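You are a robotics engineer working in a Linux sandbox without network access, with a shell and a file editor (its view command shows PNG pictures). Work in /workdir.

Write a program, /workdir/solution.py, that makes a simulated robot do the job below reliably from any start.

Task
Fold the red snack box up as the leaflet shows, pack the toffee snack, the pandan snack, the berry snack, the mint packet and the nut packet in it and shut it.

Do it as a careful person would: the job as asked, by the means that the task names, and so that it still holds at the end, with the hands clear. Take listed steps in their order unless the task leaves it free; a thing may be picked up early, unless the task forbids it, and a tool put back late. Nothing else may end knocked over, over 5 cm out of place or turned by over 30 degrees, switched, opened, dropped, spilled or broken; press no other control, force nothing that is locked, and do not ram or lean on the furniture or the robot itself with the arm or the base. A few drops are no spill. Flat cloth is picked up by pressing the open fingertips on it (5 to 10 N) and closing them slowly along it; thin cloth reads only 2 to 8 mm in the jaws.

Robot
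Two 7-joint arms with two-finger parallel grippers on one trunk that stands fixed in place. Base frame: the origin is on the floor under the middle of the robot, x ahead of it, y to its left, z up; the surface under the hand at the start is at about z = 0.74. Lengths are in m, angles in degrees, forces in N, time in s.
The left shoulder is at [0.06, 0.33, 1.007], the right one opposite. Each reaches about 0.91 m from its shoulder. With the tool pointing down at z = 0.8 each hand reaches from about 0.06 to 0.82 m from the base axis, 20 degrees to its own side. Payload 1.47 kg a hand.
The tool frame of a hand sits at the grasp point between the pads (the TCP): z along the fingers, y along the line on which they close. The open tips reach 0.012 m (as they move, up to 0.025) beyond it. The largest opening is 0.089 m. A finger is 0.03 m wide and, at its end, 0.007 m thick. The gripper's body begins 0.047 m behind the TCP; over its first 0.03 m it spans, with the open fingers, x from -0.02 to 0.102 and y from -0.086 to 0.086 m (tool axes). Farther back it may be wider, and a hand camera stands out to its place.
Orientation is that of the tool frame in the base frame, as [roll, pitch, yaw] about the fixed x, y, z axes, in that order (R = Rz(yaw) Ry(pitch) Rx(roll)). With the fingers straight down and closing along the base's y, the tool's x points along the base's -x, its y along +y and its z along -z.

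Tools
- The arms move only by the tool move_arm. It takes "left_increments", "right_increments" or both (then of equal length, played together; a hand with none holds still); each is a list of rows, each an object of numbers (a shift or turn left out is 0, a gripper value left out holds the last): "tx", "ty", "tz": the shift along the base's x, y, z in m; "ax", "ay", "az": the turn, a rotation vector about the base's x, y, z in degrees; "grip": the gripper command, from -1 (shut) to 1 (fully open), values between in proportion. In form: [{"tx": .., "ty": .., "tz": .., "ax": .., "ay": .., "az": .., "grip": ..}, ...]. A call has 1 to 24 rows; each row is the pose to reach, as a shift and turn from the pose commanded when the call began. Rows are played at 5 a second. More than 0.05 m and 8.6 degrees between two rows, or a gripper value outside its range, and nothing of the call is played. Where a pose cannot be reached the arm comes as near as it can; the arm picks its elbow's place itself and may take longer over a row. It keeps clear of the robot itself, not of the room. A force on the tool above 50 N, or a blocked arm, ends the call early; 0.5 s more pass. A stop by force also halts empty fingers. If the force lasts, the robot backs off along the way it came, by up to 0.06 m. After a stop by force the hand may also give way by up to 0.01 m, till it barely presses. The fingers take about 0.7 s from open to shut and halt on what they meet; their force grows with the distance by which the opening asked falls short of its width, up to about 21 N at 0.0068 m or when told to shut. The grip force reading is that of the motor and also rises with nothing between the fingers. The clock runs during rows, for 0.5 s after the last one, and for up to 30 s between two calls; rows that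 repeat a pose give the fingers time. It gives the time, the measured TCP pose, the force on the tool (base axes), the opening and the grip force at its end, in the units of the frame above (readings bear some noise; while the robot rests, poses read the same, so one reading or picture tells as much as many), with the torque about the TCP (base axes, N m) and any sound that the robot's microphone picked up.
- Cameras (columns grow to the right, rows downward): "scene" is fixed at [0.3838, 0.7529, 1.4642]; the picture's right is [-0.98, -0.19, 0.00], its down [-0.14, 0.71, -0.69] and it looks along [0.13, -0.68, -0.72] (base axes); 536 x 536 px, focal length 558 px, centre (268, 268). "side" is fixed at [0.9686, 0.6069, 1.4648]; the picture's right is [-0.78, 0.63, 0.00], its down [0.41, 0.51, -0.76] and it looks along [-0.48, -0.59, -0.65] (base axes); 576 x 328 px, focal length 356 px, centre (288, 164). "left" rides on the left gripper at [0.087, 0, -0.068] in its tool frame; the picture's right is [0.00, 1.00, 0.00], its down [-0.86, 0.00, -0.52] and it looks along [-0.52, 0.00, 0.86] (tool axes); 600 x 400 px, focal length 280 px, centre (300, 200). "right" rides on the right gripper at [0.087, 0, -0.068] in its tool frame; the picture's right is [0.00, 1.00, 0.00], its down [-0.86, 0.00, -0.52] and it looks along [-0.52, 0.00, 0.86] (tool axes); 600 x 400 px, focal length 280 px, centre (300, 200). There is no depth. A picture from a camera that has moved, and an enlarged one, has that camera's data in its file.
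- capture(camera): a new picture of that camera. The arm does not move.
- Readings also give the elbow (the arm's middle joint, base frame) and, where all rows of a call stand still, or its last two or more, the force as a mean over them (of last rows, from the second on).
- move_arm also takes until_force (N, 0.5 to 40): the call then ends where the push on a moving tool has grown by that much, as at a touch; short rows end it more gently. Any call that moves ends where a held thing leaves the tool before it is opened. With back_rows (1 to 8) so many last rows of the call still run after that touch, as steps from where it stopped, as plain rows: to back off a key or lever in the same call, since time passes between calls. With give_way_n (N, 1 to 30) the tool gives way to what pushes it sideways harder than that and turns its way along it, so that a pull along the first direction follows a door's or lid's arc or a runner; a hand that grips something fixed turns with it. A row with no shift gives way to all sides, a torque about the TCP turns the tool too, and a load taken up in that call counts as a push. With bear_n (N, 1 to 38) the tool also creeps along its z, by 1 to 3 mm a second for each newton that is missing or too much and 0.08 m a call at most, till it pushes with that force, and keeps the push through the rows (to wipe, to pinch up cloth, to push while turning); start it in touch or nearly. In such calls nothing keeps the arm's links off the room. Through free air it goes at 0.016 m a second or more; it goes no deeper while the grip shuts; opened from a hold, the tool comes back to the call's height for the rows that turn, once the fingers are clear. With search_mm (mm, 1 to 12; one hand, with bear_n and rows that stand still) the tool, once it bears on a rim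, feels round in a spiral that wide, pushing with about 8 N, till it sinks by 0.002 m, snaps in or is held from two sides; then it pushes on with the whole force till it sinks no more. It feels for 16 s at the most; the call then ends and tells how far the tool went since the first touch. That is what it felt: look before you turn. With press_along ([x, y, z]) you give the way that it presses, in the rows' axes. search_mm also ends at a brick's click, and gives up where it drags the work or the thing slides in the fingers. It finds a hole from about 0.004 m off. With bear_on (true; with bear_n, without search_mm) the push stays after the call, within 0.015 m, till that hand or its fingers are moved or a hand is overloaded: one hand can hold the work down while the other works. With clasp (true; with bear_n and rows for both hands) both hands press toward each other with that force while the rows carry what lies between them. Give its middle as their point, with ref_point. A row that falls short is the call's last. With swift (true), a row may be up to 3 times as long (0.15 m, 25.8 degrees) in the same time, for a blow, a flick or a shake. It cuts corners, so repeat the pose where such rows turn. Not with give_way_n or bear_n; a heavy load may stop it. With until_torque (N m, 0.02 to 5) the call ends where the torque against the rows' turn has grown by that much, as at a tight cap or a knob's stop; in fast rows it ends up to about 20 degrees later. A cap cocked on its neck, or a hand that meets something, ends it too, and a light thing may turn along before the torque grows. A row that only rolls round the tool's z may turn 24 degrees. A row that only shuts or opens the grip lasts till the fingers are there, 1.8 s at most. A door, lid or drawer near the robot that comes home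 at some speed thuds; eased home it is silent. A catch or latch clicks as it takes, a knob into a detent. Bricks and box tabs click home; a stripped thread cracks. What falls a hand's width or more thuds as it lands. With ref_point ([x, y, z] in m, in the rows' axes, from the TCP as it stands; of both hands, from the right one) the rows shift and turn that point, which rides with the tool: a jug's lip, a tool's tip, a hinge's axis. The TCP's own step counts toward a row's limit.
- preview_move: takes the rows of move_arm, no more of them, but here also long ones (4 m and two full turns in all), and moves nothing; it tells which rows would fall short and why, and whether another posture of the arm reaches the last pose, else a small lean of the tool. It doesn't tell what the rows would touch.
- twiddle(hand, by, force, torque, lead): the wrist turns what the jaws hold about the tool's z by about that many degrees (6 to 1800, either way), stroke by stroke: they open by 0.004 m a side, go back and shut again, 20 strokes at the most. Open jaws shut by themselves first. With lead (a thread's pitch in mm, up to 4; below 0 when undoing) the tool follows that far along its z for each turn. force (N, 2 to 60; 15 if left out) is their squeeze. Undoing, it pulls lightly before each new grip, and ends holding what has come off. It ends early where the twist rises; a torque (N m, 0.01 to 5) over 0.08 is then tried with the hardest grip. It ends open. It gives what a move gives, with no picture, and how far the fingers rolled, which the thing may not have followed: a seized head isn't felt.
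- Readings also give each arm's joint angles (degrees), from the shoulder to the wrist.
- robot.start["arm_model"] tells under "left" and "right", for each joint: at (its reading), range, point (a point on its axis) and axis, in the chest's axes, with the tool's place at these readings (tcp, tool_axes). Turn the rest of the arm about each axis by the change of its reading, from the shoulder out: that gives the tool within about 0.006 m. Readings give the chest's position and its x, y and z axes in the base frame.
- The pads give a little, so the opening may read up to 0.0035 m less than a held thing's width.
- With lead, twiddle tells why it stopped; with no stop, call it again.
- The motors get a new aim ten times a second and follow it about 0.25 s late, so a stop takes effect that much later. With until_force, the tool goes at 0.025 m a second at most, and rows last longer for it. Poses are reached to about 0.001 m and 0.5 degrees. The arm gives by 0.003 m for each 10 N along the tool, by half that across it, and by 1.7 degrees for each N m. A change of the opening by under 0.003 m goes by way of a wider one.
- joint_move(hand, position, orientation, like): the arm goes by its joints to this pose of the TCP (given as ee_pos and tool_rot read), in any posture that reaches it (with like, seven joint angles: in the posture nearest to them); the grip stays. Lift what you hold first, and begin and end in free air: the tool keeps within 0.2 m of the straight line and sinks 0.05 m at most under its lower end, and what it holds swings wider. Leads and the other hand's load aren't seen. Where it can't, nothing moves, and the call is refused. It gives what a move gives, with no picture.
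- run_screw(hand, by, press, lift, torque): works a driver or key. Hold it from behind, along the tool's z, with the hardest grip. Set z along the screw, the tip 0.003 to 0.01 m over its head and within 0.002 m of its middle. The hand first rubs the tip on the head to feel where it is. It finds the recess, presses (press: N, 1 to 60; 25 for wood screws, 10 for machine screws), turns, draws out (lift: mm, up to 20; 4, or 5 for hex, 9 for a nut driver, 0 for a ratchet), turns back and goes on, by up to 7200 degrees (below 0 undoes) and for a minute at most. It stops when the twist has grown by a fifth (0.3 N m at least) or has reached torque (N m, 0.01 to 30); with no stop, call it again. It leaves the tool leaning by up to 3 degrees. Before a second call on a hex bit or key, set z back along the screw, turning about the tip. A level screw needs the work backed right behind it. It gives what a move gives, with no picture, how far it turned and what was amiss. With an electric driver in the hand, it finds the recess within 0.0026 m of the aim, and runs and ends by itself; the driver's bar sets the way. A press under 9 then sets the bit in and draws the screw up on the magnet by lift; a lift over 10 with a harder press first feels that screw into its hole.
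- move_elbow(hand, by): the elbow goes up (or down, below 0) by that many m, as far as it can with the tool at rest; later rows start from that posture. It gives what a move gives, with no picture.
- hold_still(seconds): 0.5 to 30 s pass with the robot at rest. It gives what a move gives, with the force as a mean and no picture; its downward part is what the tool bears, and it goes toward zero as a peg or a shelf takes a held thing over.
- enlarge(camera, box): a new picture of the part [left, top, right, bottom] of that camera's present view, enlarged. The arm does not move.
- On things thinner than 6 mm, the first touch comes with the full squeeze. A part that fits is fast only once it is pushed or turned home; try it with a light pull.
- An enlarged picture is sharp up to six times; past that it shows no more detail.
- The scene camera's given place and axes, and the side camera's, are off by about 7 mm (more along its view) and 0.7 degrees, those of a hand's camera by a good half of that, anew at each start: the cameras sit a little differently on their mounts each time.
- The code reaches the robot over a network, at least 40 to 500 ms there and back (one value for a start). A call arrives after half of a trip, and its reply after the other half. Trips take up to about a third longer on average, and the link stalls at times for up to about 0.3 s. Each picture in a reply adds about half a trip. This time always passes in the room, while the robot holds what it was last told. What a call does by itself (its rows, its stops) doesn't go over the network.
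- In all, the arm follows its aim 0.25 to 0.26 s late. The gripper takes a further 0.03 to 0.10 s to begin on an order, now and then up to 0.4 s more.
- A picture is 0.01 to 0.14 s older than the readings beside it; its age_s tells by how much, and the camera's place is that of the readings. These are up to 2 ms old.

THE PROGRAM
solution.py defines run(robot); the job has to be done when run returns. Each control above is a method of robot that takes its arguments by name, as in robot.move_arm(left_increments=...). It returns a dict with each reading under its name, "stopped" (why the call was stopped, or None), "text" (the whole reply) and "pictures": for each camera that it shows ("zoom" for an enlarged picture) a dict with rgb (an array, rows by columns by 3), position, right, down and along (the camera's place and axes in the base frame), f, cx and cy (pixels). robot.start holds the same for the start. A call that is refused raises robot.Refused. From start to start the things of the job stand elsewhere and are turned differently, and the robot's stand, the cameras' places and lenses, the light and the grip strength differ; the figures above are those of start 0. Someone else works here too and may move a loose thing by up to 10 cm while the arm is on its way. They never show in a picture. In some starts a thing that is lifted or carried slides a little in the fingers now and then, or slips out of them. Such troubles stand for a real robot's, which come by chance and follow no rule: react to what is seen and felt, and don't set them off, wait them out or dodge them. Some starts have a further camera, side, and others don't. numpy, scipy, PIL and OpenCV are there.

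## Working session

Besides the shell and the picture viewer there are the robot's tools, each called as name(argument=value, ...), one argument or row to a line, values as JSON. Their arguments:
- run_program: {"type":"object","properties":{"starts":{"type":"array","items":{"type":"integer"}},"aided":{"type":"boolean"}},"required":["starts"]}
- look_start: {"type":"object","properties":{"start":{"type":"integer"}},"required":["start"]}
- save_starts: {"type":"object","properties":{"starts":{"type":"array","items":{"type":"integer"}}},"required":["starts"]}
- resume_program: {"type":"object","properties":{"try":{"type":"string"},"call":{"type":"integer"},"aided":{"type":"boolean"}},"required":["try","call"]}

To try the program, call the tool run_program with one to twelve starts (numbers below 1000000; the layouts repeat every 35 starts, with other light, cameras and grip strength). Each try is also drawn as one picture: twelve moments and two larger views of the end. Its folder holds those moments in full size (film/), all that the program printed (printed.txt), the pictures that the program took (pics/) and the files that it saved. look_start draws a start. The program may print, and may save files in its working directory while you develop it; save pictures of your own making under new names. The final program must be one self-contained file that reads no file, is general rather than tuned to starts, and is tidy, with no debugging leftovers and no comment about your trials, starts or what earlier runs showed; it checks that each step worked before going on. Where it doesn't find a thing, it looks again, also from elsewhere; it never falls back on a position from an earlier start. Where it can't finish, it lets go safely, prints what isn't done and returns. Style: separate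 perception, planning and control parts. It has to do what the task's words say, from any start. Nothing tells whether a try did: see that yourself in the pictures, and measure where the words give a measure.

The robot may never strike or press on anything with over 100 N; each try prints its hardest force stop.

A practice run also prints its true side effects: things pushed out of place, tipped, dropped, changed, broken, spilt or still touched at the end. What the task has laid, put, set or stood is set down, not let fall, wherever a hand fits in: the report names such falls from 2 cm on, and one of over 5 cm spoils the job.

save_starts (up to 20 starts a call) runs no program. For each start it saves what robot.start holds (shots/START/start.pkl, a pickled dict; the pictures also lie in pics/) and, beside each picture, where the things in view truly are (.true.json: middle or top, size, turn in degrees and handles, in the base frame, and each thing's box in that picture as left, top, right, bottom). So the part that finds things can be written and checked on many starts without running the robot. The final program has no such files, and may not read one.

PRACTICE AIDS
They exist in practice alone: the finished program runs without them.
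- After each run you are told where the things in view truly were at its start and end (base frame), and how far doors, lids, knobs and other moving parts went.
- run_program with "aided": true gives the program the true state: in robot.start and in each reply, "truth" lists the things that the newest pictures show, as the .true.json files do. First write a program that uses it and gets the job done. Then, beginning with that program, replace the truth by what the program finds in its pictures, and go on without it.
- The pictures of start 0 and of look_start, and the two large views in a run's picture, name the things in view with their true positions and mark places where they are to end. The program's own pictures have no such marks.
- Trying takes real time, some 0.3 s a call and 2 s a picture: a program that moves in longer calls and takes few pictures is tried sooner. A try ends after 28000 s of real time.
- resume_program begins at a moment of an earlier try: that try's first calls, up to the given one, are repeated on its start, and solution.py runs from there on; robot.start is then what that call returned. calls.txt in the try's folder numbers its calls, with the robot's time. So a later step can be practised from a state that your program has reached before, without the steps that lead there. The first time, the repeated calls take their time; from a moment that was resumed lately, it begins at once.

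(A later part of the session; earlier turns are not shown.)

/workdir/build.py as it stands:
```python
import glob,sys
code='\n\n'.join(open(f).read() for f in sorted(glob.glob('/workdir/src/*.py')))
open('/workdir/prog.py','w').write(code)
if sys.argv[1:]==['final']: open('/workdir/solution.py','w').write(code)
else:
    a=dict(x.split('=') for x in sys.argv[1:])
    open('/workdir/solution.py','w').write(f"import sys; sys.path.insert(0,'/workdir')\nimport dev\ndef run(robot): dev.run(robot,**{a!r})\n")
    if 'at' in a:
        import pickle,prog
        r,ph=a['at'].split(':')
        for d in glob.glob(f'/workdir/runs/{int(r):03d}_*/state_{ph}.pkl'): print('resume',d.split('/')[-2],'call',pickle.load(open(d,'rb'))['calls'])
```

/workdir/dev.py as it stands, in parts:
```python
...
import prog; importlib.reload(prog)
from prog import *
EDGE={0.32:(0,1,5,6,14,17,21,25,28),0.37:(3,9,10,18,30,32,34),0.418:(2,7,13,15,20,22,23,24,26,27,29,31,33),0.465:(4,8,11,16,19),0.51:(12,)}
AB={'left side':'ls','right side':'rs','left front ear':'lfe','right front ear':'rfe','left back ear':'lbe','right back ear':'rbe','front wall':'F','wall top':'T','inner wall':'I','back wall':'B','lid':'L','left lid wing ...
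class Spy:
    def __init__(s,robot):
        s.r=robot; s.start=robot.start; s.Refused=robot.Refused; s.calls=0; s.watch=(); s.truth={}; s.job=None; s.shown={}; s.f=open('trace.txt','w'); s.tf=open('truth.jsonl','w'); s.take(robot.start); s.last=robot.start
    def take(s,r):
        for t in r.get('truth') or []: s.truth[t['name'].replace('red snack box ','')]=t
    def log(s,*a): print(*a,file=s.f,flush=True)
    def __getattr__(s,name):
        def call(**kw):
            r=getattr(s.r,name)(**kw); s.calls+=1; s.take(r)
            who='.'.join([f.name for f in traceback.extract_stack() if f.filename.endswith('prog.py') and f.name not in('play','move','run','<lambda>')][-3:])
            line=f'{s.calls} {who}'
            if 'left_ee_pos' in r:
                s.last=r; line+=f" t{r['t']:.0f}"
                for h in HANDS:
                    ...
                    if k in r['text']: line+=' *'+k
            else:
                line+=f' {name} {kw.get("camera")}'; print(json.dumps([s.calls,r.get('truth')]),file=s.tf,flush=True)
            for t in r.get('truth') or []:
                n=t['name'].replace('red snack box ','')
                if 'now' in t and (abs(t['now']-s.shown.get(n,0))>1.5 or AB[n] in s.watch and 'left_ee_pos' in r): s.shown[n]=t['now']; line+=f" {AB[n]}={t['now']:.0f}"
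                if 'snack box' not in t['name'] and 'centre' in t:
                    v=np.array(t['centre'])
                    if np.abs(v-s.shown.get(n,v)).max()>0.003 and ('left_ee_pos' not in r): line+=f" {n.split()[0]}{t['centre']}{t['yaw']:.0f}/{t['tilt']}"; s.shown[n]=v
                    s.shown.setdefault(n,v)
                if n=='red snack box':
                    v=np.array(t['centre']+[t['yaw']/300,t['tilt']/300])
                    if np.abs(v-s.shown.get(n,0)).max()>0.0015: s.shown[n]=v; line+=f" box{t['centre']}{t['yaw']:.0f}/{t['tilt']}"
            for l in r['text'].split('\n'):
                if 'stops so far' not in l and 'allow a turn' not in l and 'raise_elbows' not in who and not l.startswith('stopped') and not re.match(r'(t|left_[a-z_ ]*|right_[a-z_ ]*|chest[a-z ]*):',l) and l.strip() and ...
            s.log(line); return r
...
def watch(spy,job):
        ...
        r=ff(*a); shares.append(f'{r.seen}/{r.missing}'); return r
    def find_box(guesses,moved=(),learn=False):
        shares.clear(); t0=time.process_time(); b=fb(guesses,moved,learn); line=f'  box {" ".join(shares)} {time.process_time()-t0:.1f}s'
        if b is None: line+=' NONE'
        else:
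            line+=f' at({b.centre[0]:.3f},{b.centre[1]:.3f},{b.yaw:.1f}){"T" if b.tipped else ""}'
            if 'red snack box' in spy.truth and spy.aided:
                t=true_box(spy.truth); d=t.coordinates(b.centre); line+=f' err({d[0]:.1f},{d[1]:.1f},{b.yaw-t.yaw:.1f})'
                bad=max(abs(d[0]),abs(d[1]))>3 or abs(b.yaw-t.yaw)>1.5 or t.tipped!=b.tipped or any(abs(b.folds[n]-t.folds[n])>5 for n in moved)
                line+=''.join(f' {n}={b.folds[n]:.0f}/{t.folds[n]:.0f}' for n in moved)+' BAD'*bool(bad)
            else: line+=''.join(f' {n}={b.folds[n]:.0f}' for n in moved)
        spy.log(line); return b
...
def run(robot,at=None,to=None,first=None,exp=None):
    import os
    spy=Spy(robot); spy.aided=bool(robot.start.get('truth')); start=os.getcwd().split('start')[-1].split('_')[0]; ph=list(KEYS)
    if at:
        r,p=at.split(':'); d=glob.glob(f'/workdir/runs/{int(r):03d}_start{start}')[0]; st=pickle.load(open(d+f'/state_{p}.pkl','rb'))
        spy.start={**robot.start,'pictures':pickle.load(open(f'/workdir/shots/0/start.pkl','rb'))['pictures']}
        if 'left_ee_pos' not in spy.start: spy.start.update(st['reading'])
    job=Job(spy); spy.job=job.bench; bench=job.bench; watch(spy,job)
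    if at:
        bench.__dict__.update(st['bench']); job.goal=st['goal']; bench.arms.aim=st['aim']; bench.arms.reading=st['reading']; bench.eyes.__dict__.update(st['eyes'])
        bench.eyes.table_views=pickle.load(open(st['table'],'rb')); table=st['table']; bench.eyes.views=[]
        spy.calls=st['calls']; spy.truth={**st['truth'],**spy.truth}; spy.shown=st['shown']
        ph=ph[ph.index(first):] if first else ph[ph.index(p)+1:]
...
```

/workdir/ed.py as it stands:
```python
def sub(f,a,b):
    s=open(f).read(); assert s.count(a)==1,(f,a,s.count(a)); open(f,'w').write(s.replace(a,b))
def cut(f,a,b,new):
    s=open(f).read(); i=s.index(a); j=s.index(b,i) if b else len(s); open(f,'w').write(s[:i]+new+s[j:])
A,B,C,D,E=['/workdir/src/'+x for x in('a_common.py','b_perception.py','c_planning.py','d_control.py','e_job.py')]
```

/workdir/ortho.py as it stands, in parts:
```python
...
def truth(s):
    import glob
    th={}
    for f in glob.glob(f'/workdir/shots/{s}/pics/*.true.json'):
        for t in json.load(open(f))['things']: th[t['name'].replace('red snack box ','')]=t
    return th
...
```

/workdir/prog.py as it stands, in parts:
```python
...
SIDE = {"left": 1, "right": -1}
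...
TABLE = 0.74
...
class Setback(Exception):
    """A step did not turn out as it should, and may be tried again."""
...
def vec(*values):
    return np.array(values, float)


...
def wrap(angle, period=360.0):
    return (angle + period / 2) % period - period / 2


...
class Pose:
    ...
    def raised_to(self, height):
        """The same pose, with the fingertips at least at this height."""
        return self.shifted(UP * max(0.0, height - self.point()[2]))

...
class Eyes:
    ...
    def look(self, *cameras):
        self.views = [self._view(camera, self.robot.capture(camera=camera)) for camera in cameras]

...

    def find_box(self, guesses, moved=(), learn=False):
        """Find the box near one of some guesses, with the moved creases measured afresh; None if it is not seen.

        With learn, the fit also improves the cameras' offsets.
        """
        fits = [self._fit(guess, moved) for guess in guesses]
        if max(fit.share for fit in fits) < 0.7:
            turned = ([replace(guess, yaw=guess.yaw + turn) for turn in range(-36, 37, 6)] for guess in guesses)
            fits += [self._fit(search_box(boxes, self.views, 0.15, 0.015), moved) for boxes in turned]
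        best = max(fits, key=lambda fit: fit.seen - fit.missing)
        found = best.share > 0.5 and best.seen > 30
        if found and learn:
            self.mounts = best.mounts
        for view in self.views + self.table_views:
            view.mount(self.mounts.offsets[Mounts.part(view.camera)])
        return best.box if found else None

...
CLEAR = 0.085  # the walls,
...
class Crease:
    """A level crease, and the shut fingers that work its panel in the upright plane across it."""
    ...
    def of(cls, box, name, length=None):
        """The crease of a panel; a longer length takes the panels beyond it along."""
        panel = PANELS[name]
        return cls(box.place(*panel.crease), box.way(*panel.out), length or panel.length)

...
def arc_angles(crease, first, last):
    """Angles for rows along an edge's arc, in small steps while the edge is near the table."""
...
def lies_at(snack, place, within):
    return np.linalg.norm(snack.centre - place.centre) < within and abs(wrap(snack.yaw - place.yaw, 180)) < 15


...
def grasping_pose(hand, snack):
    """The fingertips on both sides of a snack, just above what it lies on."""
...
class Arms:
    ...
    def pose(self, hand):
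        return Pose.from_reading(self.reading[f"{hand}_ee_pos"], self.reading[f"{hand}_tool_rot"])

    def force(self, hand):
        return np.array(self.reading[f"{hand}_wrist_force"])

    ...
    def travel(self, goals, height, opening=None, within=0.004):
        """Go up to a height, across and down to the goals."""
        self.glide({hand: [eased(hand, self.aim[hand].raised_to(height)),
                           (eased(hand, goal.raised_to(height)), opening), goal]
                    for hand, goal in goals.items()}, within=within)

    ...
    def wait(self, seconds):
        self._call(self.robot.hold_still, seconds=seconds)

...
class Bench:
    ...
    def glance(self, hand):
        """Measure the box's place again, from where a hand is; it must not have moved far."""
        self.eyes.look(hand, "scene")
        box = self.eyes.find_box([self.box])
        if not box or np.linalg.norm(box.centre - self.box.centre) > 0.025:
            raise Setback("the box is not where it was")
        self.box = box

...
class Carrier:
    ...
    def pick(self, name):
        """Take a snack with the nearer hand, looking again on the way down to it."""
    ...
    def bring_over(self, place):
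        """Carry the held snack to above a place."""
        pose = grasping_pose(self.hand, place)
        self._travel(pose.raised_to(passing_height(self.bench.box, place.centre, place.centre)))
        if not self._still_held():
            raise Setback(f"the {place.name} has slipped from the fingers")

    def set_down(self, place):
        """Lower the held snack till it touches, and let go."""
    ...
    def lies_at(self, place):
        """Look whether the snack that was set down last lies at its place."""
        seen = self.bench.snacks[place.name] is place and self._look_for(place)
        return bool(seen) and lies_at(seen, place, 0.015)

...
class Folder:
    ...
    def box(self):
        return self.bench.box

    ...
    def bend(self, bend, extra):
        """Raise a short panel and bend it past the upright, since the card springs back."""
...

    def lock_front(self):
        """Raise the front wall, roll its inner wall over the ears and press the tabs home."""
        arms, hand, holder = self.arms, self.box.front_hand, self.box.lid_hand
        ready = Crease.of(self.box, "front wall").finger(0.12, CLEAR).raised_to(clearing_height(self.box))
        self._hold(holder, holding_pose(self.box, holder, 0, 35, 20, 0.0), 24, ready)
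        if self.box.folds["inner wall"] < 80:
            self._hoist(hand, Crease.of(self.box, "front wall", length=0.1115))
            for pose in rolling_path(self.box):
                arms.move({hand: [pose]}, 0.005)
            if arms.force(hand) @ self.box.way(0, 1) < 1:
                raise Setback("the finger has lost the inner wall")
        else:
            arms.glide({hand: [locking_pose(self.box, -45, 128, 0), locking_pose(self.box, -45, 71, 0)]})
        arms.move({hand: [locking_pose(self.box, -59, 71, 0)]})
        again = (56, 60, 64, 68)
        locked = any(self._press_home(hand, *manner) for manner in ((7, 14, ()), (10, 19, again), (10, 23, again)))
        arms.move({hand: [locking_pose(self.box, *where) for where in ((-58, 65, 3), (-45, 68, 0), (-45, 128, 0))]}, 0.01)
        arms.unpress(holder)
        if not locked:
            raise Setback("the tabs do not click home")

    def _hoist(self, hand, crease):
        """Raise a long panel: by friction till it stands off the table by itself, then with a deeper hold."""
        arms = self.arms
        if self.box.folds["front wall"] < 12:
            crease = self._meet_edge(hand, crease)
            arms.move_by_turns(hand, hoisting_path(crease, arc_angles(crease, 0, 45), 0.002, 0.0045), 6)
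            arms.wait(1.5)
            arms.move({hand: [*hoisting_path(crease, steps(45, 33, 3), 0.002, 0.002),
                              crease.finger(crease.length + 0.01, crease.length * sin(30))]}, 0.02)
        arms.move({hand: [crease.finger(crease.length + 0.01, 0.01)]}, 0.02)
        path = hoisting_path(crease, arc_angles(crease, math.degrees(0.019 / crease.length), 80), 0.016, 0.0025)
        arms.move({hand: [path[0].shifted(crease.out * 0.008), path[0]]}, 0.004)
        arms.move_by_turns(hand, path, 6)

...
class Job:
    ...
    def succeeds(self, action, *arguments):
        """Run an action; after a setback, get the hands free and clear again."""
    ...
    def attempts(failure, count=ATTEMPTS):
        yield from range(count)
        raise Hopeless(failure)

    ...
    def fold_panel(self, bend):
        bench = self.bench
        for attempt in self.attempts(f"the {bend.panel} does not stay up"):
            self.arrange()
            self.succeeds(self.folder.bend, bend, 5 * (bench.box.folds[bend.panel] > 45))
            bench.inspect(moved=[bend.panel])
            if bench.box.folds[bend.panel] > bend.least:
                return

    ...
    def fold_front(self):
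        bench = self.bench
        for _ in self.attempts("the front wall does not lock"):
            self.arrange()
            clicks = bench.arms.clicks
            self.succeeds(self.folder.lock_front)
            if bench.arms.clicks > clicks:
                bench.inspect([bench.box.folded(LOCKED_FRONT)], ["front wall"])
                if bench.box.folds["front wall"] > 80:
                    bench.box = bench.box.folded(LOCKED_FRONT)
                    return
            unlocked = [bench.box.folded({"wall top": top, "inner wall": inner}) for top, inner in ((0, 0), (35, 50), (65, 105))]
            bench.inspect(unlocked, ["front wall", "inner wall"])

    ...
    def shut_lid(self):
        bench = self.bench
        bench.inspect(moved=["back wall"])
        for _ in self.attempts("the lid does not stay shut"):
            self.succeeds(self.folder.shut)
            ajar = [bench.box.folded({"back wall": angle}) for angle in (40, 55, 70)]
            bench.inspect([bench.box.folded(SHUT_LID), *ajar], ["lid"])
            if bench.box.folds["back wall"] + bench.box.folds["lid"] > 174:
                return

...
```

```bash
cd /workdir && cat > /tmp/e4.py <<'EOF'
import sys; sys.path.insert(0,'/workdir')
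from ed import *
sub(B,'''    def find_box(self, guesses, moved=(), learn=False):
        """Find the box near one of some guesses, with the moved creases measured afresh; None if it is not seen.

        With learn, the fit also improves the cameras' offsets.
''','''    def find_box(self, guesses, moved=(), least=0.5, learn=False):
        """Find the box near one of some guesses, with the moved creases measured afresh.

        Gives None if too small a share of its rim is seen. With learn, the fit also improves the cameras' offsets.
''')
sub(B,"found = best.share > 0.5 and best.seen > 30","found = best.share > least and best.seen > 40 * least")
sub(B,"if max(fit.share for fit in fits) < 0.7:","if max(fit.share for fit in fits) < least + 0.2:")
sub(E,"box = self.eyes.find_box([self.box])\n","box = self.eyes.find_box([self.box], least=0.3)\n")
sub(E,'''arc_angles(crease, 0, 45), 0.002, 0.0045), 6)
            arms.wait(1.5)
''','''arc_angles(crease, 0, 45), 0.002, push), 6)
            arms.wait(1.5)
            if np.linalg.norm(arms.force(hand)) < 2:
                raise Setback("the front wall has slipped off the finger")
''')
sub(E,"def _hoist(self, hand, crease):","def _hoist(self, hand, crease, push):")
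sub(E,'''self._hoist(hand, Crease.of(self.box, "front wall", length=0.1115))''','''self._hoist(hand, Crease.of(self.box, "front wall", length=0.1115), 0.0055 + extra)''')
sub(E,"def lock_front(self):","def lock_front(self, extra):")
sub(E,'''for _ in self.attempts("the front wall does not lock"):''','''for attempt in self.attempts("the front wall does not lock"):''')
sub(E,"self.succeeds(self.folder.lock_front)","self.succeeds(self.folder.lock_front, 0.0007 * attempt)")
sub(E,'''bench.box.folds["front wall"] > 80:''','''bench.box.folds["front wall"] > 77:''')
sub(E,'''folds["lid"] > 174''','''folds["lid"] > 173''')
sub(E,'''for attempt in self.attempts(f"the {bend.panel} does not stay up"):''','''for _ in self.attempts(f"the {bend.panel} does not stay up"):''')
sub('/workdir/dev.py','''def find_box(guesses,moved=(),learn=False):''','''def find_box(guesses,moved=(),**kw):''')
sub('/workdir/dev.py','''fb(guesses,moved,learn)''','''fb(guesses,moved,**kw)''')
sub('/workdir/dev.py','''>5 for n in moved)''','''>7 for n in moved)''')
sub('/workdir/dev.py','''if np.abs(v-s.shown.get(n,v)).max()>0.003 and ('left_ee_pos' not in r):''','''if np.abs(v-s.shown.get(n,v)).max()>0.003 and ('left_ee_pos' not in r or s.watch):''')
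open('/workdir/exps.py','w').write('''from prog import *
def carry(job,spy):
    b,c=job.bench,job.carrier; spy.watch=['x']
    def once(name):
        c.pick(name); k=c.held; a=b.arms
        far=grasping_pose(c.hand,replace(k,centre=vec(b.edge+.12,SIDE[c.hand]*.25,TABLE),yaw=90)).raised_to(TABLE+CLEAR)
        for _ in range(2):
            a.travel({c.hand:far},TABLE+CLEAR); b.eyes.look(c.hand); held(name)
            c.bring_over(k); 
        b.eyes.look(c.hand); held(name); c.set_down(k); spy.log('  lies',c.lies_at(k))
    def held(name):
        t=spy.truth[name]; p=b.arms.pose(c.hand); d=(np.array(t['centre'])-p.position)@p.axes*1000
        spy.log('  HELD',name,d.round(0),'tilt',t['tilt'],'yaw',round(wrap(t['yaw']-p.heading,180)))
    for name in('berry snack','nut packet','pandan snack'):
        job.succeeds(once,name)
''')
EOF
python /tmp/e4.py && python build.py to=survey exp=carry
```

```text
(no output)
```

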